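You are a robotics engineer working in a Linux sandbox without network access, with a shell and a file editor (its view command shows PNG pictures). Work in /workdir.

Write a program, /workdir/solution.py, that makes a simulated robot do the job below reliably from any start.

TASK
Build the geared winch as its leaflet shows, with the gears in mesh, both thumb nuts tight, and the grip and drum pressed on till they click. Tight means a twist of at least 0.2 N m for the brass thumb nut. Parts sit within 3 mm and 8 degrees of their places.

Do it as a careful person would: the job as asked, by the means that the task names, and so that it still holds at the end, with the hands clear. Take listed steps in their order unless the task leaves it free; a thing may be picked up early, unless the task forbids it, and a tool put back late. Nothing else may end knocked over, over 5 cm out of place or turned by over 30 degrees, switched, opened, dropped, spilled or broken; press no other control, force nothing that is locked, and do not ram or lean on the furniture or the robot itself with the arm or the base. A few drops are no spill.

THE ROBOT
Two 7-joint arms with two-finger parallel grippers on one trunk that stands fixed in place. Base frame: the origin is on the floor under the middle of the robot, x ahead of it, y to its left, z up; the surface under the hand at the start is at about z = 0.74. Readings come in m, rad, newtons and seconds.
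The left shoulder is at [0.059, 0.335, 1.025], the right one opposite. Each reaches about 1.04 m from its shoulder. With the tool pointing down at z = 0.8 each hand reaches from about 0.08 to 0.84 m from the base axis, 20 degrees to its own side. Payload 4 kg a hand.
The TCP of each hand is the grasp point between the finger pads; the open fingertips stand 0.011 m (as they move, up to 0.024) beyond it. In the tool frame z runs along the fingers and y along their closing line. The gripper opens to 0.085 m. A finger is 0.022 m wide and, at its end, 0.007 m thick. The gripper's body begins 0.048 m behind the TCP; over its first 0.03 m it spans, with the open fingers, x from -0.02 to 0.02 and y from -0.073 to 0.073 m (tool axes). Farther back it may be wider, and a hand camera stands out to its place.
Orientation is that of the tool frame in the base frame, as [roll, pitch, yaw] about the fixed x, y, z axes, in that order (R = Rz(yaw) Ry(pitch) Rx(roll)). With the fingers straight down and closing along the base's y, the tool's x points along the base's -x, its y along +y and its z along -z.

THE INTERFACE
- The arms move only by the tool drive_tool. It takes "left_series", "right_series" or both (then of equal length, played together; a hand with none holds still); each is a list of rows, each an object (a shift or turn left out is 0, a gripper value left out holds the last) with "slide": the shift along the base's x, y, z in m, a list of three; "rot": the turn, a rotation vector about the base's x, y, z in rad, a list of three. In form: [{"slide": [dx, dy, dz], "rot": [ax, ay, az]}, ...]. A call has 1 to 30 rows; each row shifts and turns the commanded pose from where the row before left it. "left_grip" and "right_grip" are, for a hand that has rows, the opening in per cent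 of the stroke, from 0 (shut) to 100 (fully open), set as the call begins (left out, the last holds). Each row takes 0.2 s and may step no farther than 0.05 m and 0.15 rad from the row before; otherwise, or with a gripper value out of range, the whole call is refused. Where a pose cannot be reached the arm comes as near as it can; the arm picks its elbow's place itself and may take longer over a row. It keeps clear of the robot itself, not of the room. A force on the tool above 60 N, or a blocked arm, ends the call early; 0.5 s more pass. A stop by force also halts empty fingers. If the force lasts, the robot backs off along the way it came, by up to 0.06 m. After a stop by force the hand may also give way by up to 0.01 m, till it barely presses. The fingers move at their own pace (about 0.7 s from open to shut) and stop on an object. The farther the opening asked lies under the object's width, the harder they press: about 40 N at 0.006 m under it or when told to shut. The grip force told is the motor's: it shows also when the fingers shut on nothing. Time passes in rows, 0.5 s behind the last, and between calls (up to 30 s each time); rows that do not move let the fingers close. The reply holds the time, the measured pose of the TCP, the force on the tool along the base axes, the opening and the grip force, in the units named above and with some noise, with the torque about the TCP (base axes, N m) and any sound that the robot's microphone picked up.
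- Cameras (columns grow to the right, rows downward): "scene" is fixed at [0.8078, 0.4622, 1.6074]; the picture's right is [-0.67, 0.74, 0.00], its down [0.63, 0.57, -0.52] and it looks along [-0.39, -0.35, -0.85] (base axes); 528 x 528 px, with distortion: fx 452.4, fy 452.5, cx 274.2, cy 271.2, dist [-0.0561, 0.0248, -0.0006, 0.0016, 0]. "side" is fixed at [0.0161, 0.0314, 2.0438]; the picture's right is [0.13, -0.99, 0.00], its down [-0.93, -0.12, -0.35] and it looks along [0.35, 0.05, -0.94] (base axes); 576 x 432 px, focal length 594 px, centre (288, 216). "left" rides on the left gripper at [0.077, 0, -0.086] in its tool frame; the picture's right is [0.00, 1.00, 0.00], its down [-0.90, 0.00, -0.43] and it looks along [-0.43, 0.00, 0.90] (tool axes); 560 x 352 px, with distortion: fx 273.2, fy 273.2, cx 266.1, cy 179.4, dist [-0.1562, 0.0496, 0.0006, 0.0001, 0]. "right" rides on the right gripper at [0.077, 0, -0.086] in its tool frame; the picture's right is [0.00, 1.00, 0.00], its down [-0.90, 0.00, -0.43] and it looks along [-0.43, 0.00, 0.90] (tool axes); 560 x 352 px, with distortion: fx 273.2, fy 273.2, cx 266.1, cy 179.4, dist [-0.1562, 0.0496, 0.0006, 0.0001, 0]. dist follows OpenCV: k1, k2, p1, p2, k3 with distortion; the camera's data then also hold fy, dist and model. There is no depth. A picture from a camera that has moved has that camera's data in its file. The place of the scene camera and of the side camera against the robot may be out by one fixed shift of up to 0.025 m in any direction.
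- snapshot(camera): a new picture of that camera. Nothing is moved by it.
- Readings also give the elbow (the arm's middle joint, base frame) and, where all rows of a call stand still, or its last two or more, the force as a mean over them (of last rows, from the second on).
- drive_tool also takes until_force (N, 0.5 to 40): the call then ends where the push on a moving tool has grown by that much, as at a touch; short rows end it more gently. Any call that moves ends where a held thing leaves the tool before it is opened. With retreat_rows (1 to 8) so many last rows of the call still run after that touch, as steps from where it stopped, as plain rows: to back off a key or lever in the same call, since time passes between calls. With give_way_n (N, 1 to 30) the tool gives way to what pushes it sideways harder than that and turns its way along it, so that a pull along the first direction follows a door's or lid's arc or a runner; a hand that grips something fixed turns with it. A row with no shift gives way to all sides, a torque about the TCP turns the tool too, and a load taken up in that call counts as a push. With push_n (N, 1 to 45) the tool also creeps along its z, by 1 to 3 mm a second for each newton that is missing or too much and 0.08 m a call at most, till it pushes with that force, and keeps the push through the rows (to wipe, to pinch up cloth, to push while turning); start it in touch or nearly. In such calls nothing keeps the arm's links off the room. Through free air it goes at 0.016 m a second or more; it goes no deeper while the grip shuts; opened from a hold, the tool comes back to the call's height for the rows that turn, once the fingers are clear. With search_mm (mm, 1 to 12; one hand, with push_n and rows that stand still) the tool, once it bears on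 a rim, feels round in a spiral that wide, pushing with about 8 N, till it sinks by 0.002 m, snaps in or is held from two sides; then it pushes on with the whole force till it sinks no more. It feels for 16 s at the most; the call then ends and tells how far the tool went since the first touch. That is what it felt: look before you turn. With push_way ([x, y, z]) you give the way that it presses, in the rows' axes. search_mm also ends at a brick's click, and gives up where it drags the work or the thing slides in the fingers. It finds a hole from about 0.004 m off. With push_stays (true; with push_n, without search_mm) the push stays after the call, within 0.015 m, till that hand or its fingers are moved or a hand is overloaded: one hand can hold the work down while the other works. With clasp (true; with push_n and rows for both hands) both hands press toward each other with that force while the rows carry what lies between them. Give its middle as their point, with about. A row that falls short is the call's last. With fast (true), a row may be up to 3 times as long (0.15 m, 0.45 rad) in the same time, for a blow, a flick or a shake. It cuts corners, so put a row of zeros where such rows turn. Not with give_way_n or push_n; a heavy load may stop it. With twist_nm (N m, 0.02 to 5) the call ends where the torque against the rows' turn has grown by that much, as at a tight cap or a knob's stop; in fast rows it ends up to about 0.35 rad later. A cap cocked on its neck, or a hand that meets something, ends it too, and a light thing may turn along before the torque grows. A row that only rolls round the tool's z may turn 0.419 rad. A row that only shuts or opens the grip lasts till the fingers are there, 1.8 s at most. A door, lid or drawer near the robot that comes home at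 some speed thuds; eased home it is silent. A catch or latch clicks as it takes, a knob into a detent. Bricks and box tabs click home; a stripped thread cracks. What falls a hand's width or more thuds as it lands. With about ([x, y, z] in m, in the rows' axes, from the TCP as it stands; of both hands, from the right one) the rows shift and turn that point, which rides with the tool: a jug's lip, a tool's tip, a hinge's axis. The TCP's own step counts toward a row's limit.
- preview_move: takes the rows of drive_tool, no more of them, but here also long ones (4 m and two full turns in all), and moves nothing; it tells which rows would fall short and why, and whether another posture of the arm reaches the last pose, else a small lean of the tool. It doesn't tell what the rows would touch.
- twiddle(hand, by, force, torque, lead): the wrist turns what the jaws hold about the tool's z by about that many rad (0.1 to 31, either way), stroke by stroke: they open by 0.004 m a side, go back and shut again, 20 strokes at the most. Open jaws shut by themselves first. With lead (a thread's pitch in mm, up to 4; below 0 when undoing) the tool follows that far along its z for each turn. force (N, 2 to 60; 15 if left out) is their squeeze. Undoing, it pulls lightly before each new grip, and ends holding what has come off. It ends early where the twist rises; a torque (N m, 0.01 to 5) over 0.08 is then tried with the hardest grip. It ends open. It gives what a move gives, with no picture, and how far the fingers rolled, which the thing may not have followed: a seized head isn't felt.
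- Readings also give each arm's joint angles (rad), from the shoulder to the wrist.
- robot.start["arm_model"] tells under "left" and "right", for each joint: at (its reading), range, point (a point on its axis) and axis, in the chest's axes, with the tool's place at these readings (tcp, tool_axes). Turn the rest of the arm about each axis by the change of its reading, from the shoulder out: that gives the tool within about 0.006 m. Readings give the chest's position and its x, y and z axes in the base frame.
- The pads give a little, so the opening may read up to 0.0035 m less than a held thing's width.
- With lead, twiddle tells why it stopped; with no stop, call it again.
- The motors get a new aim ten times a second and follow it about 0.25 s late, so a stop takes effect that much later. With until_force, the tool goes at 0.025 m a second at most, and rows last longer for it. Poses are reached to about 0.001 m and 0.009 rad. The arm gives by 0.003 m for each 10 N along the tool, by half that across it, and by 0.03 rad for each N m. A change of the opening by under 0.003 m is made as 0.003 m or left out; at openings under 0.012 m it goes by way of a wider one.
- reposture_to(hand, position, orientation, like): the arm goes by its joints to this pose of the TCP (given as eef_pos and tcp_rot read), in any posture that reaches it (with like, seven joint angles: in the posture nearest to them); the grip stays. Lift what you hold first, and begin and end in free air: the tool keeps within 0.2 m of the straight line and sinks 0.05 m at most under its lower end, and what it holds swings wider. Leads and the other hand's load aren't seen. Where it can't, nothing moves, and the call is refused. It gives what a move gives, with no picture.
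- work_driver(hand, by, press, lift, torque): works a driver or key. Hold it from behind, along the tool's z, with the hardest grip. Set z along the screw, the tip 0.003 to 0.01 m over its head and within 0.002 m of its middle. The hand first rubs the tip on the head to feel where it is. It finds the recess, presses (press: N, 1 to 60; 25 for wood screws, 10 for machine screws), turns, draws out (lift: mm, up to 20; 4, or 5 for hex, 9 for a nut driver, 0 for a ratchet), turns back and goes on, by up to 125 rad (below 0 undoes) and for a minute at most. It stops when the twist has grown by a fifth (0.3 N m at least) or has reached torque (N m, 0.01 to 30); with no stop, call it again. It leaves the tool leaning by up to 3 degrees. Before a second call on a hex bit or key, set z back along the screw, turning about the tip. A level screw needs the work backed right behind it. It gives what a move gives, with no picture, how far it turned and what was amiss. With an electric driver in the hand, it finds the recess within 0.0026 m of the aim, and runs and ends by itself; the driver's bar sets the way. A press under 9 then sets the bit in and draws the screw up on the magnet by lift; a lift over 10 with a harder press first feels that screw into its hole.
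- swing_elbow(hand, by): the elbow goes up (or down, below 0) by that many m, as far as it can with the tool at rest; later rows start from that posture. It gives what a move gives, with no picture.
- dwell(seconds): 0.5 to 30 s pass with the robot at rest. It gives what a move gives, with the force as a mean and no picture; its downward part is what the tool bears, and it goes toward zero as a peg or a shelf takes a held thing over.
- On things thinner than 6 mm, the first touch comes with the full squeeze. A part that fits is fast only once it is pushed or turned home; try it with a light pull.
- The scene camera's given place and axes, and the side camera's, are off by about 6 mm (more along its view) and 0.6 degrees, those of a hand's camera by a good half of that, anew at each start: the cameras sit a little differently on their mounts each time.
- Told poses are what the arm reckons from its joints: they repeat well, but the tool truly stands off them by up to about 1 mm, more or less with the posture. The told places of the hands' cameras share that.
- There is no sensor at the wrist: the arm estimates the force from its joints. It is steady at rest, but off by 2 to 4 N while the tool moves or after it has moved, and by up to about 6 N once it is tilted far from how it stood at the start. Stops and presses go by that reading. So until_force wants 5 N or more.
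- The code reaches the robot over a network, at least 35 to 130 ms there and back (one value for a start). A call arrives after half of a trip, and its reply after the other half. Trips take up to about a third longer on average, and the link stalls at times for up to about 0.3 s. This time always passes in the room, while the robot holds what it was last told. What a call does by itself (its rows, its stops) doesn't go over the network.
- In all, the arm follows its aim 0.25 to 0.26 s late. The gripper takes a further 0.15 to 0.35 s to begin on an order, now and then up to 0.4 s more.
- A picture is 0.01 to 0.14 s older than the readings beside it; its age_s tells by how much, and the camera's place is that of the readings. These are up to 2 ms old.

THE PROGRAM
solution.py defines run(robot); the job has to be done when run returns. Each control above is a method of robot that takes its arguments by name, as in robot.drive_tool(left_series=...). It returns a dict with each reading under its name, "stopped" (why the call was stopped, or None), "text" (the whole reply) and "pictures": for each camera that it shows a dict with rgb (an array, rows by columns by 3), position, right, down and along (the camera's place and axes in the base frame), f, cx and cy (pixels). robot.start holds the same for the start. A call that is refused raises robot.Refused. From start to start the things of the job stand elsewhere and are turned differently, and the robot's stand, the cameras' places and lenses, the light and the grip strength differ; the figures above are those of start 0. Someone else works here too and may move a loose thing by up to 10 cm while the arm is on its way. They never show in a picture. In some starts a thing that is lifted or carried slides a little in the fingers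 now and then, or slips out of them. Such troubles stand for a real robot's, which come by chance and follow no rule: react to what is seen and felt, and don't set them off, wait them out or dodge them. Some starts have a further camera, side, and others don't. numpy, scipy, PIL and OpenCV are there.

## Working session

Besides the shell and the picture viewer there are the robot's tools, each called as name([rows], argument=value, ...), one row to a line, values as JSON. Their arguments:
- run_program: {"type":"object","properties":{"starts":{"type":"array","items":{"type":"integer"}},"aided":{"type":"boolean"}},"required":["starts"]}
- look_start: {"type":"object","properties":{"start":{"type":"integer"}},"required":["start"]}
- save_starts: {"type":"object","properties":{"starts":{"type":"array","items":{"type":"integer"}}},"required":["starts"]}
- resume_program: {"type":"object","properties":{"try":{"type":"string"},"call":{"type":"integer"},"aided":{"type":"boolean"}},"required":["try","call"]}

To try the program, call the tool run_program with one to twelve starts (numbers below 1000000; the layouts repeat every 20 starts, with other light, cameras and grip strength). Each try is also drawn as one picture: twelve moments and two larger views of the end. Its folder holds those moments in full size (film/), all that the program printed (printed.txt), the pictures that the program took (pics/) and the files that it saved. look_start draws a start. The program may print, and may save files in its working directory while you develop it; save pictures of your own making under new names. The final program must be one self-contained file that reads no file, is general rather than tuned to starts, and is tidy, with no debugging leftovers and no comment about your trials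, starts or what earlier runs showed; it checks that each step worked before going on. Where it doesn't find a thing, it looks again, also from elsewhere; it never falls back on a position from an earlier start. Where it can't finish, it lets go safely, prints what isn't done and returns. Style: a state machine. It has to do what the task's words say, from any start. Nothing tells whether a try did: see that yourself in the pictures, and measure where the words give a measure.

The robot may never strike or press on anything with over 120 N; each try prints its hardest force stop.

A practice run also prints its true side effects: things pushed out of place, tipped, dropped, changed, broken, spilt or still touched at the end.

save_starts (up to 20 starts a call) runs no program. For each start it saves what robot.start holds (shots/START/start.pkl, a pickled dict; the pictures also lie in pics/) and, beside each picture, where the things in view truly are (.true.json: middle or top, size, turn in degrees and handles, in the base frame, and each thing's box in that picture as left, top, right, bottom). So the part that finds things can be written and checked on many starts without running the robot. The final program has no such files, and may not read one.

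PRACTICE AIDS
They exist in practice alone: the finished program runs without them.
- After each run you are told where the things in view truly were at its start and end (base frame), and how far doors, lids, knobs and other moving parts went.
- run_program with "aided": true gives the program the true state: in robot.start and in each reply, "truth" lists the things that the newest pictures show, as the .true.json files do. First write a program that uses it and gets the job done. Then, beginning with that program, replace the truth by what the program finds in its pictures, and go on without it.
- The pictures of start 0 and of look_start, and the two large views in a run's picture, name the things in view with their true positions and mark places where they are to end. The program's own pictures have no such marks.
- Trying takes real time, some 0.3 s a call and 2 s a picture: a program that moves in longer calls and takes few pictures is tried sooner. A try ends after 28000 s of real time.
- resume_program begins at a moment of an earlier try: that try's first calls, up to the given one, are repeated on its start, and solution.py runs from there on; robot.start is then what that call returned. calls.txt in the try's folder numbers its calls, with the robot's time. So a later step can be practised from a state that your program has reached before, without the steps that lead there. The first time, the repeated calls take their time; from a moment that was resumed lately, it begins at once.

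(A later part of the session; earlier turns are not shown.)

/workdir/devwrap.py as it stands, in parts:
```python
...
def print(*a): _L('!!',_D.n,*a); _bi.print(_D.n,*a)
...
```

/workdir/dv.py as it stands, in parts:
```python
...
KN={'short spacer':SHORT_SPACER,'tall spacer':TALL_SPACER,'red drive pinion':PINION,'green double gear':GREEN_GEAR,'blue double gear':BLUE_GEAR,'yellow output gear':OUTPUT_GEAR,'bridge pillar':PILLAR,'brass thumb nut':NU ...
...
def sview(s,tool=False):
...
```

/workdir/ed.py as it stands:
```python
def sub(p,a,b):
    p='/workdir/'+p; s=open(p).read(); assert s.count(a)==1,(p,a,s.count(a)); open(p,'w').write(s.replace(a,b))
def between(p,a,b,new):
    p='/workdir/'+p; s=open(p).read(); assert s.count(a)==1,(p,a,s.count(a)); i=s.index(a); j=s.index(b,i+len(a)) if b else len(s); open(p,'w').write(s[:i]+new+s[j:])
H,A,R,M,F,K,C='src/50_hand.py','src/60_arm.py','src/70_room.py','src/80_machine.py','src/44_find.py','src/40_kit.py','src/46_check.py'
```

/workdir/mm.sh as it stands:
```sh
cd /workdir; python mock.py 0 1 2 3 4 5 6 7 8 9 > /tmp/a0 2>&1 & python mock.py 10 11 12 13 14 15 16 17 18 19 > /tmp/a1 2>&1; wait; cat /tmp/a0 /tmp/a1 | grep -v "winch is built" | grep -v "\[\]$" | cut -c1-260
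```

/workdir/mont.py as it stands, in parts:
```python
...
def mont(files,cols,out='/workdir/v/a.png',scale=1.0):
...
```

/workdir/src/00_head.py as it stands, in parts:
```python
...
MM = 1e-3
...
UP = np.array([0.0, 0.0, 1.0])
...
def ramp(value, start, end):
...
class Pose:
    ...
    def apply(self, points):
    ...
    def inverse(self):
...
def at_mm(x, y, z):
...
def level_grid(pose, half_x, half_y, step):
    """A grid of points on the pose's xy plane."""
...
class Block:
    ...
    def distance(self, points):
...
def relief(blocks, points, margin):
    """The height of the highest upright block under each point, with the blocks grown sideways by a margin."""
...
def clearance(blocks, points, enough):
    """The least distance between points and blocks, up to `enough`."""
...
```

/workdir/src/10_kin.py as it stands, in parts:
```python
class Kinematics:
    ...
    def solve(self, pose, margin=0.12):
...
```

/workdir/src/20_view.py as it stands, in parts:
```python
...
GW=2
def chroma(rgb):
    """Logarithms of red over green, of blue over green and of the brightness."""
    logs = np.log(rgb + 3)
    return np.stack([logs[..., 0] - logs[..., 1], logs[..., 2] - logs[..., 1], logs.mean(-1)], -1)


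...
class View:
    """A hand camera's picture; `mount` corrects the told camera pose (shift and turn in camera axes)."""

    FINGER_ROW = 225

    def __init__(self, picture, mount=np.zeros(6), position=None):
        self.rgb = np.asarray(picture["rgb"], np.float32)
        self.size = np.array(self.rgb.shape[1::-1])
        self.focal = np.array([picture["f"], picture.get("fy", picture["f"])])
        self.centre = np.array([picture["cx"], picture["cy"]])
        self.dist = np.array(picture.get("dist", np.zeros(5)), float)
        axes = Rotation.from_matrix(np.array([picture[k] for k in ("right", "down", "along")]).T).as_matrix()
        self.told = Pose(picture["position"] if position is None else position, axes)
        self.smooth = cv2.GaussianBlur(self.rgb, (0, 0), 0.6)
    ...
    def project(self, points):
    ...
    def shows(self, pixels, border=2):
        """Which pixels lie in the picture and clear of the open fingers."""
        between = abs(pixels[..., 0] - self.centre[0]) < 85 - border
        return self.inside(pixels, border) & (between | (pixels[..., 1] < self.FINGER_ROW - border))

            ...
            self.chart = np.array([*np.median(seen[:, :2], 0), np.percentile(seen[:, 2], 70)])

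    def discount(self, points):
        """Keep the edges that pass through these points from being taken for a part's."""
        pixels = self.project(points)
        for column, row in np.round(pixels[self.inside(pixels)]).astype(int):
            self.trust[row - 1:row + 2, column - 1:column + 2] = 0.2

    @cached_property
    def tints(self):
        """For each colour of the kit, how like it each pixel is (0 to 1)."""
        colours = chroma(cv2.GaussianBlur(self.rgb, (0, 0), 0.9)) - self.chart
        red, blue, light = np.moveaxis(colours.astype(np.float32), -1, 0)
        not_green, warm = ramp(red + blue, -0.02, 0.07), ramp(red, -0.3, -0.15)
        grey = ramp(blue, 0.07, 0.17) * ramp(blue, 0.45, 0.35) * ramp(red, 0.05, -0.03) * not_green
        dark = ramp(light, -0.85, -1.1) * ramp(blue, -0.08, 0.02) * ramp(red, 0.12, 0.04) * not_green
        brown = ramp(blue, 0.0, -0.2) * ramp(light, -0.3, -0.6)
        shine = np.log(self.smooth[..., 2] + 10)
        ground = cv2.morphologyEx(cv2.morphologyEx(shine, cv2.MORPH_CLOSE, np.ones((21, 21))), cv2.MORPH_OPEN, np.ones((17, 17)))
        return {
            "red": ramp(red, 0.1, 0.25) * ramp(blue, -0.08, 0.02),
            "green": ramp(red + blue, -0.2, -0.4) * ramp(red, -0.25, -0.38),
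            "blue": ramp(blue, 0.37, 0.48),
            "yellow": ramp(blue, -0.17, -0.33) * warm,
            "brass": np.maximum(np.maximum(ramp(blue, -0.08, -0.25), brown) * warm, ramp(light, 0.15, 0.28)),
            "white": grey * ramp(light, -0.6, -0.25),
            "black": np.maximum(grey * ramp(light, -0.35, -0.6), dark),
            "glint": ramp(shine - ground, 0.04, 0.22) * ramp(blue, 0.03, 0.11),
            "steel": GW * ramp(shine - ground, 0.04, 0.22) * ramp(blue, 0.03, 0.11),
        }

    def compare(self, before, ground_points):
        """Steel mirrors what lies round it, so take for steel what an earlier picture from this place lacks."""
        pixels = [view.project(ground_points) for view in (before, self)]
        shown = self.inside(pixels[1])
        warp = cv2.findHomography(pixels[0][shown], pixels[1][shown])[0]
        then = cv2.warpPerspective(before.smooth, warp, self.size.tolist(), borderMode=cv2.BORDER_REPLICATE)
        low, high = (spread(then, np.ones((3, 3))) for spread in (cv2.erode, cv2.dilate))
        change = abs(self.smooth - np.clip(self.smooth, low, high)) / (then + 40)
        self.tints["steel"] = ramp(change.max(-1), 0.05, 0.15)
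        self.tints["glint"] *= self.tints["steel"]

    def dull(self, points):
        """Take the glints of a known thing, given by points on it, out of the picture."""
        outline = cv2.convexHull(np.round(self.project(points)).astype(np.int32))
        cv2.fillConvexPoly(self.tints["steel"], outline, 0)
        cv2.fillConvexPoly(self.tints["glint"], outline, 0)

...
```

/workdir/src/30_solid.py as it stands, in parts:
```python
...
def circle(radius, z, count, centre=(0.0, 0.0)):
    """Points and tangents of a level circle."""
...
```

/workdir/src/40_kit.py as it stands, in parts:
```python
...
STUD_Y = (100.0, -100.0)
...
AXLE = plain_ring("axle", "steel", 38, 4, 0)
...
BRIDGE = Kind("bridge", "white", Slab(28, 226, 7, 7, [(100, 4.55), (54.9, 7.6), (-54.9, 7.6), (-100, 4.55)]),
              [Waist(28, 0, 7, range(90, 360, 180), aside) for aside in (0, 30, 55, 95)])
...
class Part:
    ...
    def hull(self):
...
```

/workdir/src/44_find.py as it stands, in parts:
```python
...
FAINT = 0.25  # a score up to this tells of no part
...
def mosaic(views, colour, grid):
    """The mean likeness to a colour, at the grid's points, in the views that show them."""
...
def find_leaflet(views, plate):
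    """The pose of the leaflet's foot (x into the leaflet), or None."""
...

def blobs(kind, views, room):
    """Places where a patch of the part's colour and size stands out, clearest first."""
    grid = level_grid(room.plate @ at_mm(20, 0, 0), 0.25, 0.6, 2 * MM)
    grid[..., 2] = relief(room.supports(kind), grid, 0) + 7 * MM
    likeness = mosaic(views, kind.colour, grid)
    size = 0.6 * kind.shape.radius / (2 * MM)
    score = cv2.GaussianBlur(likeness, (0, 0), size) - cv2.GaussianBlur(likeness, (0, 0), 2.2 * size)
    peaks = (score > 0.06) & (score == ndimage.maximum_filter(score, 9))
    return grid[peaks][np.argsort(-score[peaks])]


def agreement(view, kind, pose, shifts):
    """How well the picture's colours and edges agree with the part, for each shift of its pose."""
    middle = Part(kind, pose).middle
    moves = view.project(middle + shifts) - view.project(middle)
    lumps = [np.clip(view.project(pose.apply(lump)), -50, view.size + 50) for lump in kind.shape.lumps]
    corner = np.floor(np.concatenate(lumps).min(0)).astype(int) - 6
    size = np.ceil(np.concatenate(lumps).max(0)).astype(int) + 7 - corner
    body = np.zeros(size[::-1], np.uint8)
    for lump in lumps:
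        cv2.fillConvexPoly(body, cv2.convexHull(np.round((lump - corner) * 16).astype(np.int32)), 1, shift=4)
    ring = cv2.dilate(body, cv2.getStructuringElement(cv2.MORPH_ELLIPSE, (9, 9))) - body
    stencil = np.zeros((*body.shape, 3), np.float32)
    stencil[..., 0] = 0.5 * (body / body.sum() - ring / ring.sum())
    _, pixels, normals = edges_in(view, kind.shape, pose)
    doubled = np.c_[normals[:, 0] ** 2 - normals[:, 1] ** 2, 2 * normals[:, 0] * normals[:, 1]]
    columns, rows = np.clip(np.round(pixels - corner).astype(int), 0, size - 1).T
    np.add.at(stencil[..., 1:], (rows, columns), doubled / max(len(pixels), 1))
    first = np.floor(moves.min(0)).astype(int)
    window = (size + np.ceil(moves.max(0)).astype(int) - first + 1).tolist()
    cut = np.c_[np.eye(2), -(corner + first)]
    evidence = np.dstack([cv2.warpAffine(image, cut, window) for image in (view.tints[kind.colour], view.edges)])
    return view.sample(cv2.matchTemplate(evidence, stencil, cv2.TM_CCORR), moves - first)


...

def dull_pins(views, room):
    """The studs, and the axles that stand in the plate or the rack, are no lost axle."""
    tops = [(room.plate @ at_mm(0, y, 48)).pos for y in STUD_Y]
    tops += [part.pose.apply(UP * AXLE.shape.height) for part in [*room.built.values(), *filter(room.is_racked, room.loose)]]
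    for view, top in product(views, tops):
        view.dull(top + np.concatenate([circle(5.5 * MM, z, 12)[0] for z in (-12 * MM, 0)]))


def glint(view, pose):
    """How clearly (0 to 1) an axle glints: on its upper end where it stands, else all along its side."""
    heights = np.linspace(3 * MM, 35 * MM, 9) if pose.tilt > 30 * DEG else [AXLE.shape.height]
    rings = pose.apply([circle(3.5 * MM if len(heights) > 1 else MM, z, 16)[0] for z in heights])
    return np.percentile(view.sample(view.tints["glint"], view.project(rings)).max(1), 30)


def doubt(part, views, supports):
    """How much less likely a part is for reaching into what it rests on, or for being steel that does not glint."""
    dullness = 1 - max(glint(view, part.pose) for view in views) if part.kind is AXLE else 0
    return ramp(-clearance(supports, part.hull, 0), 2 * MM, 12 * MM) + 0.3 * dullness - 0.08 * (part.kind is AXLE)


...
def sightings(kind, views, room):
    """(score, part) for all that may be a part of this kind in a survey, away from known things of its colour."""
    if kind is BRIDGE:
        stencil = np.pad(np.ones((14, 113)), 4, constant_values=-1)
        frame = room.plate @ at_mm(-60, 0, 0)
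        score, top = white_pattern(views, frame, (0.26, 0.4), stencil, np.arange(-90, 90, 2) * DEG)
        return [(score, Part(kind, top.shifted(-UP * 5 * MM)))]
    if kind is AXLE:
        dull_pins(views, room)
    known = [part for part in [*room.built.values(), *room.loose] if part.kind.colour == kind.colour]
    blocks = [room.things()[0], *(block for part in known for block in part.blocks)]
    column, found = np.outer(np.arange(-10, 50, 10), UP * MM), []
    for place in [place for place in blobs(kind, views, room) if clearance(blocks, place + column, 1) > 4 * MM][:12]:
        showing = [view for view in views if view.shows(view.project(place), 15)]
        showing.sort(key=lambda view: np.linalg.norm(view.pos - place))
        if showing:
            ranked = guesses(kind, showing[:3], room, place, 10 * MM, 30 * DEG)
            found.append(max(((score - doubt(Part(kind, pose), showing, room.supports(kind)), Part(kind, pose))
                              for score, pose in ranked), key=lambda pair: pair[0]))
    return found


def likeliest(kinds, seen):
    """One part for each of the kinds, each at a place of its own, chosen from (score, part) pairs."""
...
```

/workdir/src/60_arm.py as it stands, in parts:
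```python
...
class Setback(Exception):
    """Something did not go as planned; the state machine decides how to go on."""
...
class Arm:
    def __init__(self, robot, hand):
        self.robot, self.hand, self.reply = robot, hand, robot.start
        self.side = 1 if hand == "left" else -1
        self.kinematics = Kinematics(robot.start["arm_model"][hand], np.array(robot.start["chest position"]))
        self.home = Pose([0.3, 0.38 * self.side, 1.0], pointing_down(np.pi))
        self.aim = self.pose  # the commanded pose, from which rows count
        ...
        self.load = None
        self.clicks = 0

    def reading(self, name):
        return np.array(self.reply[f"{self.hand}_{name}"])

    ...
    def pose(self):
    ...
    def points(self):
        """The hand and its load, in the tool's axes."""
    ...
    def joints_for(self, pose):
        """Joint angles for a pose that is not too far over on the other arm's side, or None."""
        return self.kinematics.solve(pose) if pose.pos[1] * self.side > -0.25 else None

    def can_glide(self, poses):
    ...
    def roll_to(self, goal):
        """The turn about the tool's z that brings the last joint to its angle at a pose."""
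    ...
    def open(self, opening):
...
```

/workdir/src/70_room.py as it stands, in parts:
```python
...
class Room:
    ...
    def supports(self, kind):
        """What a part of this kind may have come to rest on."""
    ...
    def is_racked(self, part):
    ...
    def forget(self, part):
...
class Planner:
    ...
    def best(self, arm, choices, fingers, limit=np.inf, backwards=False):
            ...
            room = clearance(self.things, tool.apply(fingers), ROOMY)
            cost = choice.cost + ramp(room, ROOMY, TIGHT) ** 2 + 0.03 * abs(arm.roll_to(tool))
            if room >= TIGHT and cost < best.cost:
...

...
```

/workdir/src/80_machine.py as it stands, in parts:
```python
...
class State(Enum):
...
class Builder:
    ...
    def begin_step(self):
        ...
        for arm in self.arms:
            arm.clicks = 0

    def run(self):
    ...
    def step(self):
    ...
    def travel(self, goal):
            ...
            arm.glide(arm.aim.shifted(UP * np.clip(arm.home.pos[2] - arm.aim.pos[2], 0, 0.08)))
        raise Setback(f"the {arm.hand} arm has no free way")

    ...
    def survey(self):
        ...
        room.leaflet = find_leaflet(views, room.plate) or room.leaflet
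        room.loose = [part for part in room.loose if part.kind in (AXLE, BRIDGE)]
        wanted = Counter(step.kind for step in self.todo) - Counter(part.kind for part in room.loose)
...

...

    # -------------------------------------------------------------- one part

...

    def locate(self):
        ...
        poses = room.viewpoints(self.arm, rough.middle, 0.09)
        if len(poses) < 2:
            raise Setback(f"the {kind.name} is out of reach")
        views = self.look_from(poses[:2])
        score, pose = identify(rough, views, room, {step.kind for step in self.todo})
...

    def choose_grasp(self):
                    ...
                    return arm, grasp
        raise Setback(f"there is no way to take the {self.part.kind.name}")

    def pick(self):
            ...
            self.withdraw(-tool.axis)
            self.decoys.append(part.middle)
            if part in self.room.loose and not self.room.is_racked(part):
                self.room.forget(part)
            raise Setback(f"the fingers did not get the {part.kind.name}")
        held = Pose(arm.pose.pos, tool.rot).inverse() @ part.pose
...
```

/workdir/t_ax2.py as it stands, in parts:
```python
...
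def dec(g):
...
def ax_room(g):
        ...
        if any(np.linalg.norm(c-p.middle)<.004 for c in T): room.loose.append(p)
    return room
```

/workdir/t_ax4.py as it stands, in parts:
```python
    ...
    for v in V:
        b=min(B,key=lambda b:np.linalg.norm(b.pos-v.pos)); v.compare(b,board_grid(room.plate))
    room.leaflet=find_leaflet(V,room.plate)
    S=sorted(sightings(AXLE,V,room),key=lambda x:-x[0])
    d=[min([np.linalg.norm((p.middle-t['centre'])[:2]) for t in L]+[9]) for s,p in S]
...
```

```bash
cd /workdir && sed 's/v.compare(b,board_grid(room.plate))/pass/' t_ax4.py > /tmp/t5.py; python /tmp/t5.py > /tmp/o1 2>&1 & sed -i 's/self.tints\["steel"\] = ramp(change.max(-1), 0.05, 0.15)/self.tints["steel"] = 1.5 * ramp(change.max(-1), 0.04, 0.13)/; s/self.tints\["glint"\] \*= self.tints\["steel"\]/self.tints["glint"] *= self.tints["steel"] \/ 1.5/' src/20_view.py; python t_ax4.py; wait; echo; tail -12 /tmp/o1; wc -l /tmp/o1
```

```text
1 016_start60 [(0, 0.768)] 0.20/69/t90 0.18/57/t90 0.18/57/t90 0.03/404/t30
15 016_start64 [(90, 0.767)] 0.36/9/t60 0.35/227/t90 0.27/96/t90 0.25/131/t90
16 016_start65 [(90, 0.767)] 0.31/6/t90 0.28/6/t90 0.12/399/t30 0.09/172/t60
25 016_start68 [(0, 0.768)] 0.32/126/t90 0.27/171/t90 0.24/152/t90 0.12/89/t90
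26 016_start68 [(0, 0.768)] 0.32/207/t90 0.26/211/t90 0.25/167/t30 0.20/122/t90
27 016_start69 [(0, 0.782)] 0.62/8/t30 0.54/24/t90 0.21/146/t60 0.14/144/t90
30 016_start70 [(90, 0.767)] 0.20/221/t30 0.16/194/t90 0.15/195/t90 0.15/175/t90
31 016_start70 [(57, 0.762)] 0.33/2/t60 0.31/393/t90 0.28/395/t90 0.26/0/t60
33 016_start71 [(90, 0.753)] 0.33/87/t90 0.32/15/t60 0.26/270/t90 0.11/67/t60
[[-1.     0.536  0.786]
 [ 0.147  0.307  0.46 ]]

25 016_start68 [(0, 0.768)] 0.63/138/t90 0.58/314/t30 0.56/258/t60 0.55/207/t30
26 016_start68 [(0, 0.768)] 0.68/120/t30 0.61/128/t90 0.58/311/t30 0.55/254/t60
27 016_start69 [(0, 0.782)] 0.60/325/t30 0.58/327/t30 0.56/265/t30 0.50/97/t90
28 016_start70 [(0, 0.782)] 0.55/259/t60 0.54/309/t60 0.48/93/t90 0.42/304/t60
29 016_start70 [(90, 0.753)] 0.54/182/t60 0.52/238/t60 0.40/242/t60 0.39/195/t30
30 016_start70 [(90, 0.767)] 0.55/306/t60 0.54/355/t30 0.42/346/t30 0.41/316/t30
31 016_start70 [(57, 0.762)] 0.53/449/t60 0.53/502/t60 0.43/496/t60 0.40/451/t60
32 016_start71 [(0, 0.768)] 0.62/165/t90 0.62/60/t90 0.60/66/t90 0.57/215/t30
33 016_start71 [(90, 0.753)] 0.61/192/t90 0.60/105/t30 0.58/161/t90 0.57/47/t60
34 016_start71 [(0, 0.768)] 0.60/81/t90 0.60/85/t90 0.58/338/t30 0.56/284/t60
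[[-1.    -1.    -0.204]
 [ 0.539  0.602  0.7  ]]
37 /tmp/o1
```

```bash
cd /workdir && cat > /tmp/e.py <<'EOF'
from ed import *
V='src/20_view.py'
between(V,'''        self.tints["steel"] = 1.5 *''','''    def dull(''','''        changed = ramp(change.max(-1), 0.05, 0.15)
        self.tints["glint"] *= changed
        self.tints["steel"] = changed + self.tints["glint"]

''')
between(F,'def blobs(','def agreement(','''def blobs(kind, views, room):
    """Places where a patch of the part's colour and size stands out, clearest first; a standing axle shows its top."""
    grid = level_grid(room.plate @ at_mm(20, 0, 0), 0.25, 0.6, 2 * MM)
    grid[..., 2] = relief(room.supports(kind), grid, 0)
    size, score = 0.6 * kind.shape.radius / (2 * MM), 0
    for height in (4 * MM, kind.shape.height) if kind is AXLE else (7 * MM,):
        likeness = mosaic(views, kind.colour, grid + UP * height)
        score = np.maximum(score, cv2.GaussianBlur(likeness, (0, 0), size) - cv2.GaussianBlur(likeness, (0, 0), 2.2 * size))
    peaks = (score > 0.06) & (score == ndimage.maximum_filter(score, 9))
    return grid[peaks][np.argsort(-score[peaks])] + UP * 7 * MM


''')
sub(F,'''if part.kind.colour == kind.colour]''','''if kind is AXLE or part.kind.colour == kind.colour]''')
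EOF
PYTHONPATH=. python /tmp/e.py
python - <<'EOF'
s=open('/workdir/t_ax4.py').read()
s=s.replace("    S=sorted(","""    room.loose+=[Part(KN[t['name']],Pose(np.array(t['centre'])-UP*KN[t['name']].shape.height/2)) for t in {(t['name'],tuple(t['centre'])):t for s in g for t in s['truth']}.values() if t['name'] in KN and t['name']!='steel axle']
    S=sorted(""")
open('/workdir/t_ax4.py','w').write(s)
EOF
sed 's/v.compare(b,board_grid(room.plate))/pass/' t_ax4.py > /tmp/t5.py; python /tmp/t5.py > /tmp/o1 2>&1 &  python t_ax4.py; wait; echo; tail -12 /tmp/o1; wc -l /tmp/o1
```

```text
10 016_start62 [(90, 0.767)] 0.44/15/t60 0.42/10/t90 0.21/52/t90 0.18/272/t90
15 016_start64 [(90, 0.767)] 0.30/6/t60 0.26/227/t90 0.22/194/t30 0.21/175/t90
16 016_start65 [(90, 0.767)] 0.23/6/t90 0.20/6/t90 0.05/172/t90 -0.08/427/t60
17 016_start65 [(65, 0.76)] 0.33/12/t30 0.32/12/t30 0.10/9/t60 0.09/50/t90
18 016_start65 [(0, 0.784), (65, 0.76)] 0.49/432/t0 0.25/122/t90 0.11/85/t60 0.03/55/t30
19 016_start65 [(90, 0.744)] 0.19/525/t90 0.19/526/t90 0.18/11/t60 0.18/5/t90
30 016_start70 [(90, 0.767)] 0.30/8/t60 0.29/2/t90 0.28/7/t60 0.13/221/t30
33 016_start71 [(90, 0.753)] 0.37/15/t60 0.30/102/t30 0.30/97/t30 0.28/38/t30
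[[0.255 0.542 0.744]
 [0.147 0.221 0.348]]

25 016_start68 [(0, 0.768)] 0.56/314/t30 0.55/315/t30 0.54/256/t60 0.54/314/t60
26 016_start68 [(0, 0.768)] 0.57/310/t30 0.54/245/t30 0.54/312/t60 0.54/253/t60
27 016_start69 [(0, 0.782)] 0.61/325/t30 0.58/327/t30 0.54/268/t30 0.51/267/t30
28 016_start70 [(0, 0.782)] 0.55/310/t60 0.54/309/t60 0.51/256/t30 0.51/253/t30
29 016_start70 [(90, 0.753)] 0.54/181/t60 0.53/239/t60 0.52/238/t60 0.51/178/t30
30 016_start70 [(90, 0.767)] 0.54/296/t30 0.54/358/t60 0.54/357/t60 0.48/354/t30
31 016_start70 [(57, 0.762)] 0.54/499/t30 0.54/502/t30 0.53/502/t60 0.51/448/t60
32 016_start71 [(0, 0.768)] 0.60/164/t90 0.59/216/t30 0.59/68/t90 0.55/217/t60
33 016_start71 [(90, 0.753)] 0.59/105/t30 0.58/37/t30 0.56/60/t30 0.56/168/t90
34 016_start71 [(0, 0.768)] 0.61/286/t90 0.60/81/t90 0.58/337/t30 0.55/278/t30
[[-1.    -1.     0.486]
 [ 0.542  0.566  0.596]]
37 /tmp/o1
```

```bash
cd /workdir && cat > /tmp/a.py <<'EOF'
exec(open('/workdir/t_ax2.py').read())
ims=[]
for i in (25,30,32):
    _,run,g,ref,L=SV[i]
    V=[sview(s) for s in dec(g)]; room=ax_room(g); room.leaflet=find_leaflet(V,room.plate)
    S=sorted(sightings(AXLE,V,room),key=lambda x:-x[0])
    print([(round(s,2),(room.plate.inverse().apply(p.middle)*1e3).round().tolist()) for s,p in S[:8]])
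    ims+=[V[0].rgb[...,::-1].astype(np.uint8),cv2.cvtColor((V[0].tints['glint']*255).astype(np.uint8),8)]
mont(ims,2)
EOF
python /tmp/a.py
```

```text
[(np.float64(0.56), [-181.0, 352.0, 4.0]), (np.float64(0.55), [-180.0, 353.0, 4.0]), (np.float64(0.54), [-182.0, 290.0, -1.0]), (np.float64(0.54), [-182.0, 352.0, -1.0]), (np.float64(0.5), [-212.0, 49.0, -5.0]), (np.float64(0.48), [-176.0, 294.0, 4.0]), (np.float64(0.41), [-190.0, 342.0, -10.0]), (np.float64(0.39), [-182.0, 235.0, 4.0])]
[(np.float64(0.54), [-176.0, 284.0, 4.0]), (np.float64(0.54), [-182.0, 352.0, -1.0]), (np.float64(0.54), [-182.0, 352.0, -1.0]), (np.float64(0.48), [-174.0, 352.0, 4.0]), (np.float64(0.45), [-176.0, 295.0, 4.0]), (np.float64(0.41), [-175.0, 343.0, 4.0]), (np.float64(0.34), [-176.0, 105.0, 4.0]), (np.float64(0.32), [-186.0, 318.0, -1.0])]
[(np.float64(0.6), [-182.0, 294.0, -10.0]), (np.float64(0.59), [-174.0, 353.0, 4.0]), (np.float64(0.59), [-119.0, 84.0, 6.0]), (np.float64(0.55), [-181.0, 352.0, -1.0]), (np.float64(0.54), [-174.0, 354.0, 4.0]), (np.float64(0.53), [-180.0, 290.0, -1.0]), (np.float64(0.52), [-175.0, 307.0, 4.0]), (np.float64(0.46), [-102.0, 149.0, 5.0])]
```

View /workdir/v/a.png

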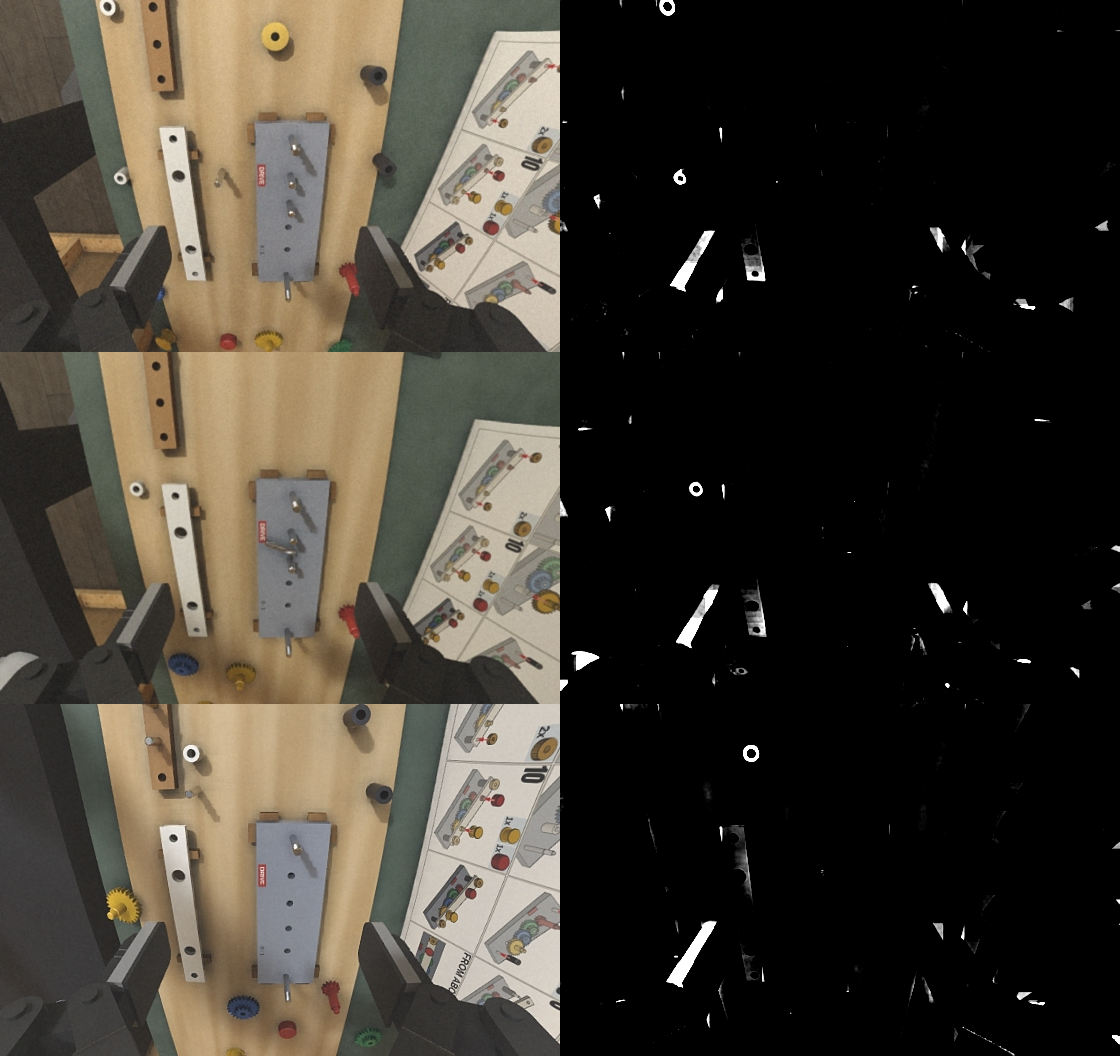

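```bash
cd /workdir && cat > /tmp/e.py <<'EOF'
from ed import *
V='src/20_view.py'
between(V,'GW=2','def chroma','')
between(V,'''        shine = np.log(''','''        return {''','')
between(V,'''            "glint": ramp''','''        }''','''            "steel": 2 * self.glints,
''')
sub(V,'''    @cached_property
    def tints(self):
        """For each colour of the kit, how like it each pixel is (0 to 1)."""
        colours = chroma(cv2.GaussianBlur(self.rgb, (0, 0), 0.9)) - self.chart
        red, blue, light = np.moveaxis(colours.astype(np.float32), -1, 0)
''','''    @cached_property
    def colours(self):
        """How much redder, bluer and lighter than the board each pixel is."""
        return np.moveaxis((chroma(cv2.GaussianBlur(self.rgb, (0, 0), 0.9)) - self.chart).astype(np.float32), -1, 0)

    @cached_property
    def glints(self):
        """Where narrow, pale things outshine the lit ground round them (0 to 1)."""
        shine = np.log(self.smooth[..., 2] + 10)
        lit = cv2.morphologyEx(shine, cv2.MORPH_CLOSE, np.ones((21, 21)))
        ground = cv2.morphologyEx(lit, cv2.MORPH_OPEN, np.ones((17, 17)))
        shown = self.shows(np.indices(self.size).T)
        return ramp(shine - ground, 0.04, 0.22) * ramp(self.colours[1], 0.03, 0.11) * shown

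    @cached_property
    def tints(self):
        """For each colour of the kit, how like it each pixel is."""
        red, blue, light = self.colours
''')
between(V,'''        self.tints["glint"] *= changed''','''    @cached_property
    def edges''','''        self.glints *= changed
        self.tints["steel"] = changed + self.glints

    def dull(self, points):
        """Keep a known thing, given by points on it, from being taken for loose steel."""
        outline = cv2.convexHull(np.round(self.project(points)).astype(np.int32))
        for image in (self.glints, self.tints["steel"]):
            cv2.polylines(cv2.fillConvexPoly(image, outline, 0), [outline], True, 0, 3)

''')
between(F,'def dull_pins(','def glint(','''def dull_known_things(views, room):
    """Let only a lost axle glint, not the studs or the parts that are in their places."""
    studs = [Part(AXLE, room.plate @ at_mm(0, y, 10)) for y in STUD_Y]
    parts = [part for part in room.loose if room.is_racked(part) or part.kind not in (AXLE, BRIDGE)]
    for view, part in product(views, [*studs, *parts, *room.built.values()]):
        view.dull(part.hull)


''')
s=open('/workdir/'+F).read().replace('dull_pins(','dull_known_things(').replace('view.tints["glint"]','view.glints').replace('if kind is AXLE or part.kind.colour == kind.colour]','if part.kind.colour == kind.colour]'); open('/workdir/'+F,'w').write(s)
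EOF
PYTHONPATH=. python /tmp/e.py
python - <<'EOF'
s=open('/workdir/t_ax4.py').read()
i=s.index("    room.loose+=[Part(KN"); j=s.index("    S=sorted(")
line=s[i:j]; open('/workdir/t_ax4.py','w').write(s[:i]+s[j:])
t=open('/workdir/t_ax2.py').read().replace("    return room",line+"    return room"); open('/workdir/t_ax2.py','w').write(t)
EOF
sed 's/v.compare(b,board_grid(room.plate))/pass/' t_ax4.py > /tmp/t5.py; (python /tmp/t5.py; python t_ax3.py) > /tmp/o1 2>&1 &  python t_ax4.py; wait; echo; cut -c1-110 /tmp/o1 | tail -52
```

```text
10 016_start62 [(90, 0.767)] 0.44/15/t60 0.42/10/t90 0.18/52/t90 0.18/272/t90
15 016_start64 [(90, 0.767)] 0.30/6/t60 0.26/227/t90 0.22/194/t30 0.21/175/t90
16 016_start65 [(90, 0.767)] 0.20/6/t90 0.05/172/t90 -0.08/427/t60 -0.08/452/t30
17 016_start65 [(65, 0.76)] 0.33/12/t30 0.32/12/t30 0.10/9/t60 0.09/50/t90
18 016_start65 [(0, 0.784), (65, 0.76)] 0.53/0/t0 0.49/432/t0 0.25/122/t90 0.11/85/t60
19 016_start65 [(90, 0.744)] 0.19/525/t90 0.19/526/t90 0.18/11/t60 0.18/5/t90
30 016_start70 [(90, 0.767)] 0.31/7/t60 0.29/7/t60 0.29/2/t90 0.28/9/t60
[[0.318 0.546 0.744]
 [0.114 0.221 0.332]]

19 016_start65 [(90, 0.744)] 0.59/575/t30 0.59/630/t30 0.57/632/t30 0.56/577/t30
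20 016_start66 [(0, 0.768)] 0.59/296/t30 0.58/254/t30 0.58/234/t30 0.55/297/t60
21 016_start66 [(0, 0.768)] 0.62/234/t90 0.61/275/t30 0.59/226/t30 0.56/223/t30
22 016_start67 [(0, 0.768)] 0.57/298/t30 0.55/301/t60 0.53/247/t30 0.52/255/t60
23 016_start68 [(90, 0.753)] 0.66/1/t90 0.58/2/t90 0.56/296/t30 0.56/297/t60
24 016_start68 [(0, 0.782)] 0.57/383/t30 0.56/381/t30 0.53/333/t60 0.51/345/t30
25 016_start68 [(0, 0.768)] 0.56/314/t30 0.55/315/t30 0.54/256/t60 0.54/314/t60
26 016_start68 [(0, 0.768)] 0.57/310/t30 0.54/312/t60 0.54/253/t60 0.53/267/t30
27 016_start69 [(0, 0.782)] 0.61/325/t30 0.58/327/t30 0.56/265/t30 0.54/268/t30
28 016_start70 [(0, 0.782)] 0.55/310/t60 0.54/309/t60 0.51/256/t30 0.51/253/t30
29 016_start70 [(90, 0.753)] 0.54/181/t60 0.53/239/t60 0.52/238/t60 0.51/178/t30
30 016_start70 [(90, 0.767)] 0.54/296/t30 0.54/358/t60 0.54/357/t60 0.48/354/t30
31 016_start70 [(57, 0.762)] 0.54/499/t30 0.54/502/t30 0.53/502/t60 0.51/448/t60
32 016_start71 [(0, 0.768)] 0.65/57/t90 0.60/164/t90 0.59/216/t30 0.59/68/t90
33 016_start71 [(90, 0.753)] 0.64/159/t90 0.59/105/t30 0.58/37/t30 0.56/60/t30
34 016_start71 [(0, 0.768)] 0.63/88/t90 0.61/286/t90 0.60/81/t90 0.58/337/t30
[[-1.    -1.     0.493]
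 [ 0.542  0.566  0.613]]
   false 9 2 0.31 gl 0.00 90
13 4 0.43 gl 1.00 al -0.0 lat 0.6 0 0
   false 16 2 0.28 gl 0.05 90
   false 18 2 0.26 gl 0.00 90
   false 20 2 0.32 gl 0.00 97
23 2 0.73 gl 1.00 al -0.0 lat 1.9 0 0
   false 27 2 0.31 gl 0.00 90
   false 28 2 0.30 gl 0.00 90
   false 29 2 0.25 gl 0.00 92
33 2 0.21 gl 0.00 al 3.5 lat 16.1 90 0
34 2 0.57 gl 1.00 al -6.3 lat 9.4 33 0
   false 36 2 0.27 gl 0.00 90
37 4 0.52 gl 1.00 al -0.1 lat 2.2 90 90
48 2 0.43 gl 0.36 al 0.4 lat 2.8 90 90
48 4 0.55 gl 0.90 al 0.1 lat 2.8 90 90
49 4 0.69 gl 1.00 al -0.1 lat 2.6 90 90
50 2 0.55 gl 0.33 al 0.0 lat 0.8 0 0
55 2 0.33 gl 0.00 al -0.1 lat 0.1 64 65
   false 56 2 0.34 gl 0.00 6
   false 57 2 0.33 gl 0.47 0
   false 57 4 0.35 gl 0.56 0
   false 63 2 0.32 gl 0.00 16
   false 64 2 0.33 gl 0.00 90
   false 65 2 0.26 gl 0.00 0
   false 72 2 0.27 gl 0.00 90
   false 73 2 0.38 gl 1.00 31
   false 73 4 0.49 gl 1.00 0
   false 75 2 0.29 gl 0.00 29
   false 79 2 0.27 gl 0.00 90
   false 82 2 0.33 gl 0.00 25
   false 84 2 0.35 gl 0.00 29
   false 86 2 0.35 gl 0.00 89
   false 89 2 0.29 gl 0.00 90
[0.207 0.513 0.64 ] [0.16  0.331 0.487]
```

```bash
cd /workdir && cat > /tmp/e.py <<'EOF'
from ed import *
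V='src/20_view.py'
between(F,'def dull_known_things(','def glint(','''def dull_known_things(views, room):
    """Let only a lost axle glint, not the tops of the studs or of the parts that are in their places."""
    studs = [Part(AXLE, room.plate @ at_mm(0, y, 10)) for y in STUD_Y]
    parts = [part for part in room.loose if room.is_racked(part) or part.kind not in (AXLE, BRIDGE)]
    for view, part in product(views, [*studs, *parts, *room.built.values()]):
        view.dull(np.maximum(part.hull, UP * (part.hull[:, 2].max() - 12 * MM) + [-9, -9, 0]))


''')
sub(F,'''        view.dull(np.maximum(part.hull, UP * (part.hull[:, 2].max() - 12 * MM) + [-9, -9, 0]))
''','''        points = part.hull
        view.dull(np.c_[points[:, :2], np.maximum(points[:, 2], points[:, 2].max() - 12 * MM)])
''')
sub(V,'''    FINGER_ROW = 225

''','')
sub(V,'pixels[..., 1] < self.FINGER_ROW - border','pixels[..., 1] - self.centre[1] < 37 - border')
EOF
PYTHONPATH=. python /tmp/e.py; grep -n FINGER_ROW src/*.py; python /tmp/t5.py > /tmp/o1 2>&1 &  python t_ax4.py; wait; echo; cut -c1-110 /tmp/o1 | tail -12; wc -l /tmp/o1
```

```text
10 016_start62 [(90, 0.767)] 0.44/15/t60 0.42/10/t90 0.19/52/t90 0.18/272/t90
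15 016_start64 [(90, 0.767)] 0.30/6/t60 0.26/227/t90 0.22/194/t30 0.21/175/t90
16 016_start65 [(90, 0.767)] 0.22/5/t90 0.20/6/t90 0.05/172/t90 -0.08/427/t60
17 016_start65 [(65, 0.76)] 0.33/12/t30 0.32/12/t30 0.10/9/t60 0.09/50/t90
18 016_start65 [(0, 0.784), (65, 0.76)] 0.53/0/t0 0.49/432/t0 0.44/426/t30 0.41/453/t60
19 016_start65 [(90, 0.744)] 0.19/525/t90 0.19/526/t90 0.18/11/t60 0.18/5/t90
30 016_start70 [(90, 0.767)] 0.31/5/t60 0.30/2/t90 0.29/8/t60 0.28/7/t60
[[0.316 0.546 0.744]
 [0.144 0.221 0.348]]

25 016_start68 [(0, 0.768)] 0.56/314/t30 0.55/315/t30 0.54/256/t60 0.54/314/t60
26 016_start68 [(0, 0.768)] 0.57/310/t30 0.54/312/t60 0.54/253/t60 0.53/267/t30
27 016_start69 [(0, 0.782)] 0.61/325/t30 0.58/327/t30 0.56/265/t30 0.54/268/t30
28 016_start70 [(0, 0.782)] 0.55/310/t60 0.54/309/t60 0.53/219/t30 0.53/249/t30
29 016_start70 [(90, 0.753)] 0.55/183/t30 0.54/181/t60 0.53/239/t60 0.52/238/t60
30 016_start70 [(90, 0.767)] 0.54/296/t30 0.54/358/t60 0.54/357/t60 0.53/296/t30
31 016_start70 [(57, 0.762)] 0.54/499/t30 0.54/502/t30 0.54/439/t30 0.53/502/t60
32 016_start71 [(0, 0.768)] 0.65/57/t90 0.60/164/t90 0.59/216/t30 0.59/68/t90
33 016_start71 [(90, 0.753)] 0.64/159/t90 0.59/105/t30 0.58/37/t30 0.56/60/t30
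34 016_start71 [(0, 0.768)] 0.63/88/t90 0.61/286/t90 0.60/81/t90 0.58/337/t30
[[-1.    -1.     0.504]
 [ 0.545  0.566  0.613]]
37 /tmp/o1
```

```bash
cd /workdir && cat > /tmp/a.py <<'EOF'
exec(open('/workdir/t_ax2.py').read())
ims=[]
_,run,g,ref,L=SV[25]
V=[sview(s) for s in dec(g)]; room=ax_room(g); room.leaflet=find_leaflet(V,room.plate)
S=sorted(sightings(AXLE,V,room),key=lambda x:-x[0]); p=S[0][1]
for v in V:
    if v.shows(v.project(p.middle)):
        im=v.rgb[...,::-1].astype(np.uint8).copy(); im[v.glints>.5]=(0,0,255); cv2.circle(im,tuple(v.project(p.middle).astype(int).tolist()),14,(255,0,255),1); ims.append(im)
mont(ims,2)
EOF
python /tmp/a.py
```

```text
(no output)
```

View /workdir/v/a.png

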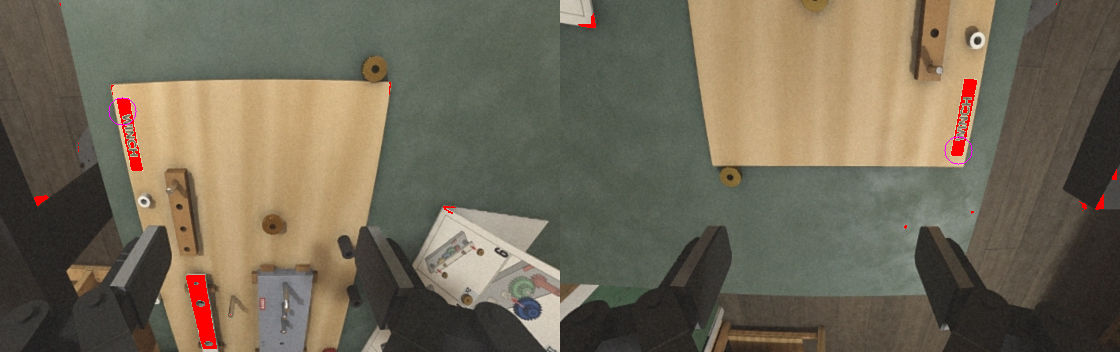

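```bash
cd /workdir; grep -h REFUSED runs/01[3-6]_*/log.txt | sed 's/^ *[0-9]* //' | cut -c1-220 | awk '{k=$0; sub(/\] \[[^]]*\]$/,"",k); if(!s[k]++)print}' | head -30; head -c 700 runs/016_start63/calls.txt; ls runs/016_start63
```

```text
reposture_to REFUSED it found no way there; nothing moved
up 0.02 REFUSED [-0.13  0.45  0.    2.16 -1.25  0.33 -1.32] sink 0.005 off 0.094 it found no way there; nothing moved | every row is in reach
up 0.05 REFUSED [-0.13  0.38  0.    2.13 -1.    0.37 -1.59] sink 0.000 off 0.100 it found no way there; nothing moved | every row is in reach
up 0.1 REFUSED [-0.13  0.27  0.    2.05 -0.71  0.49 -1.9 ] sink 0.000 off 0.114 it found no way there; nothing moved | every row is in reach
hub REFUSED [ 0.46  0.17  0.    1.83 -0.    1.14 -0.46] sink 0.000 off 0.119 it found no way there; nothing moved | every row is in reach
home REFUSED [-0.21 -0.09  0.    2.11 -0.    1.13  0.21] sink 0.000 off 0.181 it found no way there; nothing moved | left hand would fall short: row 1 (row 1: joint 5, 7 at its end (1 is at the shoulder); short by 0.041 
p60 y60 REFUSED [ 0.08  1.12  0.    1.14 -0.9   1.53  2.37] sink 0.101 off 0.102 it found no way there; nothing moved | every row is in reach
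p60 y90 REFUSED [ 0.03  0.92  0.    1.72 -1.33  1.1   2.57] sink 0.100 off 0.122 it found no way there; nothing moved | every row is in reach
p60 y120 REFUSED [ 0.14  0.81  0.    2.17  0.99 -0.95 -0.15] sink 0.012 off 0.019 it found no way there; nothing moved | every row is in reach
p60 y150 REFUSED [ 0.53  0.8   0.    2.37 -0.01 -1.07 -0.  ] sink 0.005 off 0.024 it found no way there; nothing moved | left hand would fall short: row 1 (row 1: joint 5, 7 at its end (1 is at the shoulder); short by 0.
p60 y180 REFUSED [ 0.92  0.81  0.    2.17 -1.   -0.95  0.16] sink 0.000 off 0.047 it found no way there; nothing moved | every row is in reach
p60 y210 REFUSED [ 1.03  0.92  0.    1.71  1.31  1.11 -2.57] sink 0.036 off 0.078 it found no way there; nothing moved | every row is in reach
p60 y240 REFUSED [ 0.97  1.13  0.    1.13  0.9   1.54 -2.37] sink 0.012 off 0.161 it found no way there; nothing moved | every row is in reach
p-60 y30 REFUSED [1.03 0.92 0.   1.71 1.31 1.11 0.57] sink 0.036 off 0.078 it found no way there; nothing moved | every row is in reach
back REFUSED [-0.13  0.5   0.    2.18 -1.45  0.31 -1.11] sink 0.084 off 0.145 it found no way there; nothing moved | every row is in reach
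p-60 y240 REFUSED [ 0.08  1.12  0.    1.14 -0.9   1.53 -0.77] sink 0.090 off 0.124 it found no way there; nothing moved | left hand would fall short: row 1 (row 1: joint 6 at its end (1 is at the shoulder); short by 0.00
p-60 y270 REFUSED [ 0.03  0.92  0.    1.72 -1.33  1.1  -0.57] sink 0.098 off 0.182 it found no way there; nothing moved | every row is in reach
reposture_to REFUSED it found no way there; nothing moved [242.4 101.7 898. ] [ 1.6  0.9 -0.   1.3  0.6  1.6 -0.5] [-0.4 -0.1 -0.2  2.1 -0.   1.1 -0.4]
reposture_to REFUSED it found no way there; nothing moved [265.8 157.  848. ] [ 1.5  1.1 -0.   1.1  0.7  1.6 -0.4] [ 1.6  0.7 -0.   1.4  0.7  1.7 -0.4]
reposture_to REFUSED it found no way there; nothing moved [400.6   6.  956. ] [ 1.3  0.4 -0.   2.4 -1.2 -0.9  0.4] [ 0.6  0.7 -0.   1.6 -0.6  1.1 -1. ]
reposture_to REFUSED it found no way there; nothing moved [422.   27.1 906. ] [ 1.2  0.6 -0.   2.3 -1.1 -0.9  0.2] [ 0.8  0.5 -0.   1.4  0.   1.3 -0.8]
reposture_to REFUSED it found no way there; nothing moved [ 425.3 -114.6  882.2] [ 1.3  1.   0.   1.3  1.   1.4 -2.3] [ 0.9  0.6 -0.   2.   0.2  1.1  0.2]
1 5.5 s reposture_to
2 8.0 s reposture_to
3 17.3 s reposture_to
4 19.2 s reposture_to
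5 20.0 s drive_tool
6 20.1 s snapshot
7 21.5 s reposture_to
8 22.2 s drive_tool
9 22.3 s snapshot
10 23.4 s reposture_to
11 24.2 s drive_tool
12 24.3 s snapshot
13 25.8 s drive_tool
14 29.6 s reposture_to
15 30.4 s drive_tool
16 30.5 s snapshot
17 33.3 s drive_tool
18 37.4 s reposture_to
19 38.1 s drive_tool
20 38.2 s snapshot
21 41.7 s drive_tool
22 44.9 s reposture_to
23 45.7 s drive_tool
24 45.8 s snapshot
25 47.4 s drive_tool
26 51.0 s reposture_to
27 51.8 s drive_tool
28 51.9 s snapshot
29 54.0 s drive_tool
30 56.8 s reposture_to
31 58.5 s drive_tool
32 63.4 s reposture_to
33 64.2 s drive_tool
34 64.2 calls.txt
film
film.png
log.txt
pics
printed.txt
shots0.pkl
solution.py
```

```bash
cd /workdir && cat > /tmp/e.py <<'EOF'
from ed import *
sub(A,'''        return self.kinematics.solve(pose) if pose.pos[1] * self.side > -0.25 else None
''','''        joints = self.kinematics.solve(pose) if pose.pos[1] * self.side > -0.25 else None
        return joints if joints is not None and joints[0] * self.side > -1.25 else None

    def reluctance(self, pose):
        """The drawback of a pose within reach: a long roll, a wrist turned over, a posture that it failed to get to."""
        joints = self.joints_for(pose)
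        failures = sum(abs(joints - other)[:6].max() < 0.4 for other in self.missed_postures)
        return 0.03 * abs(self.roll_to(pose)) + 2 * (joints[5] < 0) + 8 * failures
''')
sub(A,'''        self.clicks = 0

    def reading''','''        self.clicks = 0
        self.missed_postures = []

    def reading''')
sub(R,'''** 2 + 0.03 * abs(arm.roll_to(tool))''','''** 2 + arm.reluctance(tool)''')
sub(M,'''            arm.clicks = 0
''','''            arm.clicks, arm.missed_postures = 0, []
''')
sub(M,'''        raise Setback(f"the {arm.hand} arm has no free way")''','''        if arm.joints_for(goal) is not None:
            arm.missed_postures.append(arm.joints_for(goal))
        raise Setback(f"the {arm.hand} arm has no free way")''')
between(M,'''        room.loose = [part for part in room.loose if part.kind in (AXLE, BRIDGE)]''','''    # -------------------------------------------------------------- one part''','''        room.loose = [part for part in room.loose if part.kind is BRIDGE or room.is_racked(part)]
        wanted = Counter(step.kind for step in self.todo) - Counter(part.kind for part in room.loose)
        seen = [(self.weighed(score, part), part) for kind in wanted for score, part in sightings(kind, views, room)]
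        room.loose += likeliest(list(wanted.elements()), seen)
        return State.LOCATE

    def weighed(self, score, part):
        """The longer the step's part is missed, the fainter the sightings that count, but not where it was sought in vain."""
        if part.kind is not self.step.kind:
            return score
        failures = sum(part.distance(decoy) < 15 * MM for decoy in self.decoys)
        return FAINT + (score + 0.03 * min(self.surveys, 5) - FAINT) / 4**failures

    def doubt_place(self, part):
        """Have a loose part sought afresh."""
        self.decoys.append(part.middle)
        if part in self.room.loose and not self.room.is_racked(part):
            self.room.forget(part)

''')
sub(M,'''        raise Setback(f"there is no way to take''','''        self.doubt_place(self.part)
        raise Setback(f"there is no way to take''')
sub(M,'''            self.decoys.append(part.middle)
            if part in self.room.loose and not self.room.is_racked(part):
                self.room.forget(part)
            raise Setback(f"the fingers''','''            self.doubt_place(part)
            raise Setback(f"the fingers''')
sub(M,'''        if len(poses) < 2:
            raise''','''        if len(poses) < 2:
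            self.doubt_place(rough)
            raise''')
sub(F,'''    dullness = 1 - max(glint(view, part.pose) for view in views) if part.kind is AXLE else 0
    return ramp(-clearance(supports, part.hull, 0), 2 * MM, 12 * MM) + 0.3 * dullness - 0.08 * (part.kind is AXLE)
''','''    dullness = 0.22 - 0.3 * max(glint(view, part.pose) for view in views) if part.kind is AXLE else 0
    return ramp(-clearance(supports, part.hull, 0), 2 * MM, 12 * MM) + dullness
''')
EOF
PYTHONPATH=. python /tmp/e.py; time ./mm.sh
```

```text
bash: ./mm.sh: Permission denied

real	0m0.000s
user	0m0.000s
sys	0m0.000s
```

```bash
cd /workdir && time bash mm.sh
```

```text
1 t891 {'r': 152, 'd': 382, 's': 100} 36s ['yellow  r c2.3 lean30 tilt14 0s']
3 t881 {'r': 151, 'd': 375, 's': 98} 36s ['short s l c1.9 lean10 tilt10 1s']
4 t902 {'r': 156, 'd': 385, 's': 104} 40s ['green d r c2.0 lean20 tilt6 0s', 'pillar l c5.4 lean50 tilt40 2s']
7 t892 {'r': 154, 'd': 379, 's': 102} 35s ['tall sp l c5.2 lean30 tilt60 2s', 'yellow  r c2.2 lean30 tilt10 0s']
8 t893 {'r': 153, 'd': 378, 's': 102} 31s ['green d r c1.9 lean20 tilt5 0s']
9 t918 {'r': 157, 'd': 383, 's': 104} 37s ['short s l c1.8 lean10 tilt10 1s', 'pillar l c5.8 lean30 tilt60 4s']
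10 t913 {'r': 154, 'd': 370, 's': 100} 39s ['pillar r c4.2 lean50 tilt40 1s']
11 t910 {'r': 156, 'd': 379, 's': 102} 30s ['thumb n l c3.8 lean50 tilt40 1s']
12 t936 {'r': 157, 'd': 387, 's': 106} 35s ['short s l c7.0 lean30 tilt60 2s', 'blue do r c1.9 lean20 tilt6 0s', 'yellow  r c1.6 lean20 tilt6 0s']
16 t905 {'r': 159, 'd': 382, 's': 104} 40s ['short s l c8.0 lean60 tilt30 2s', 'thumb n l c2.8 lean50 tilt12 1s']
18 t871 {'r': 149, 'd': 368, 's': 98} 43s ['short s l c1.4 lean0 tilt0 1s']
real	6m24.468s
user	12m39.860s
sys	0m1.613s
```

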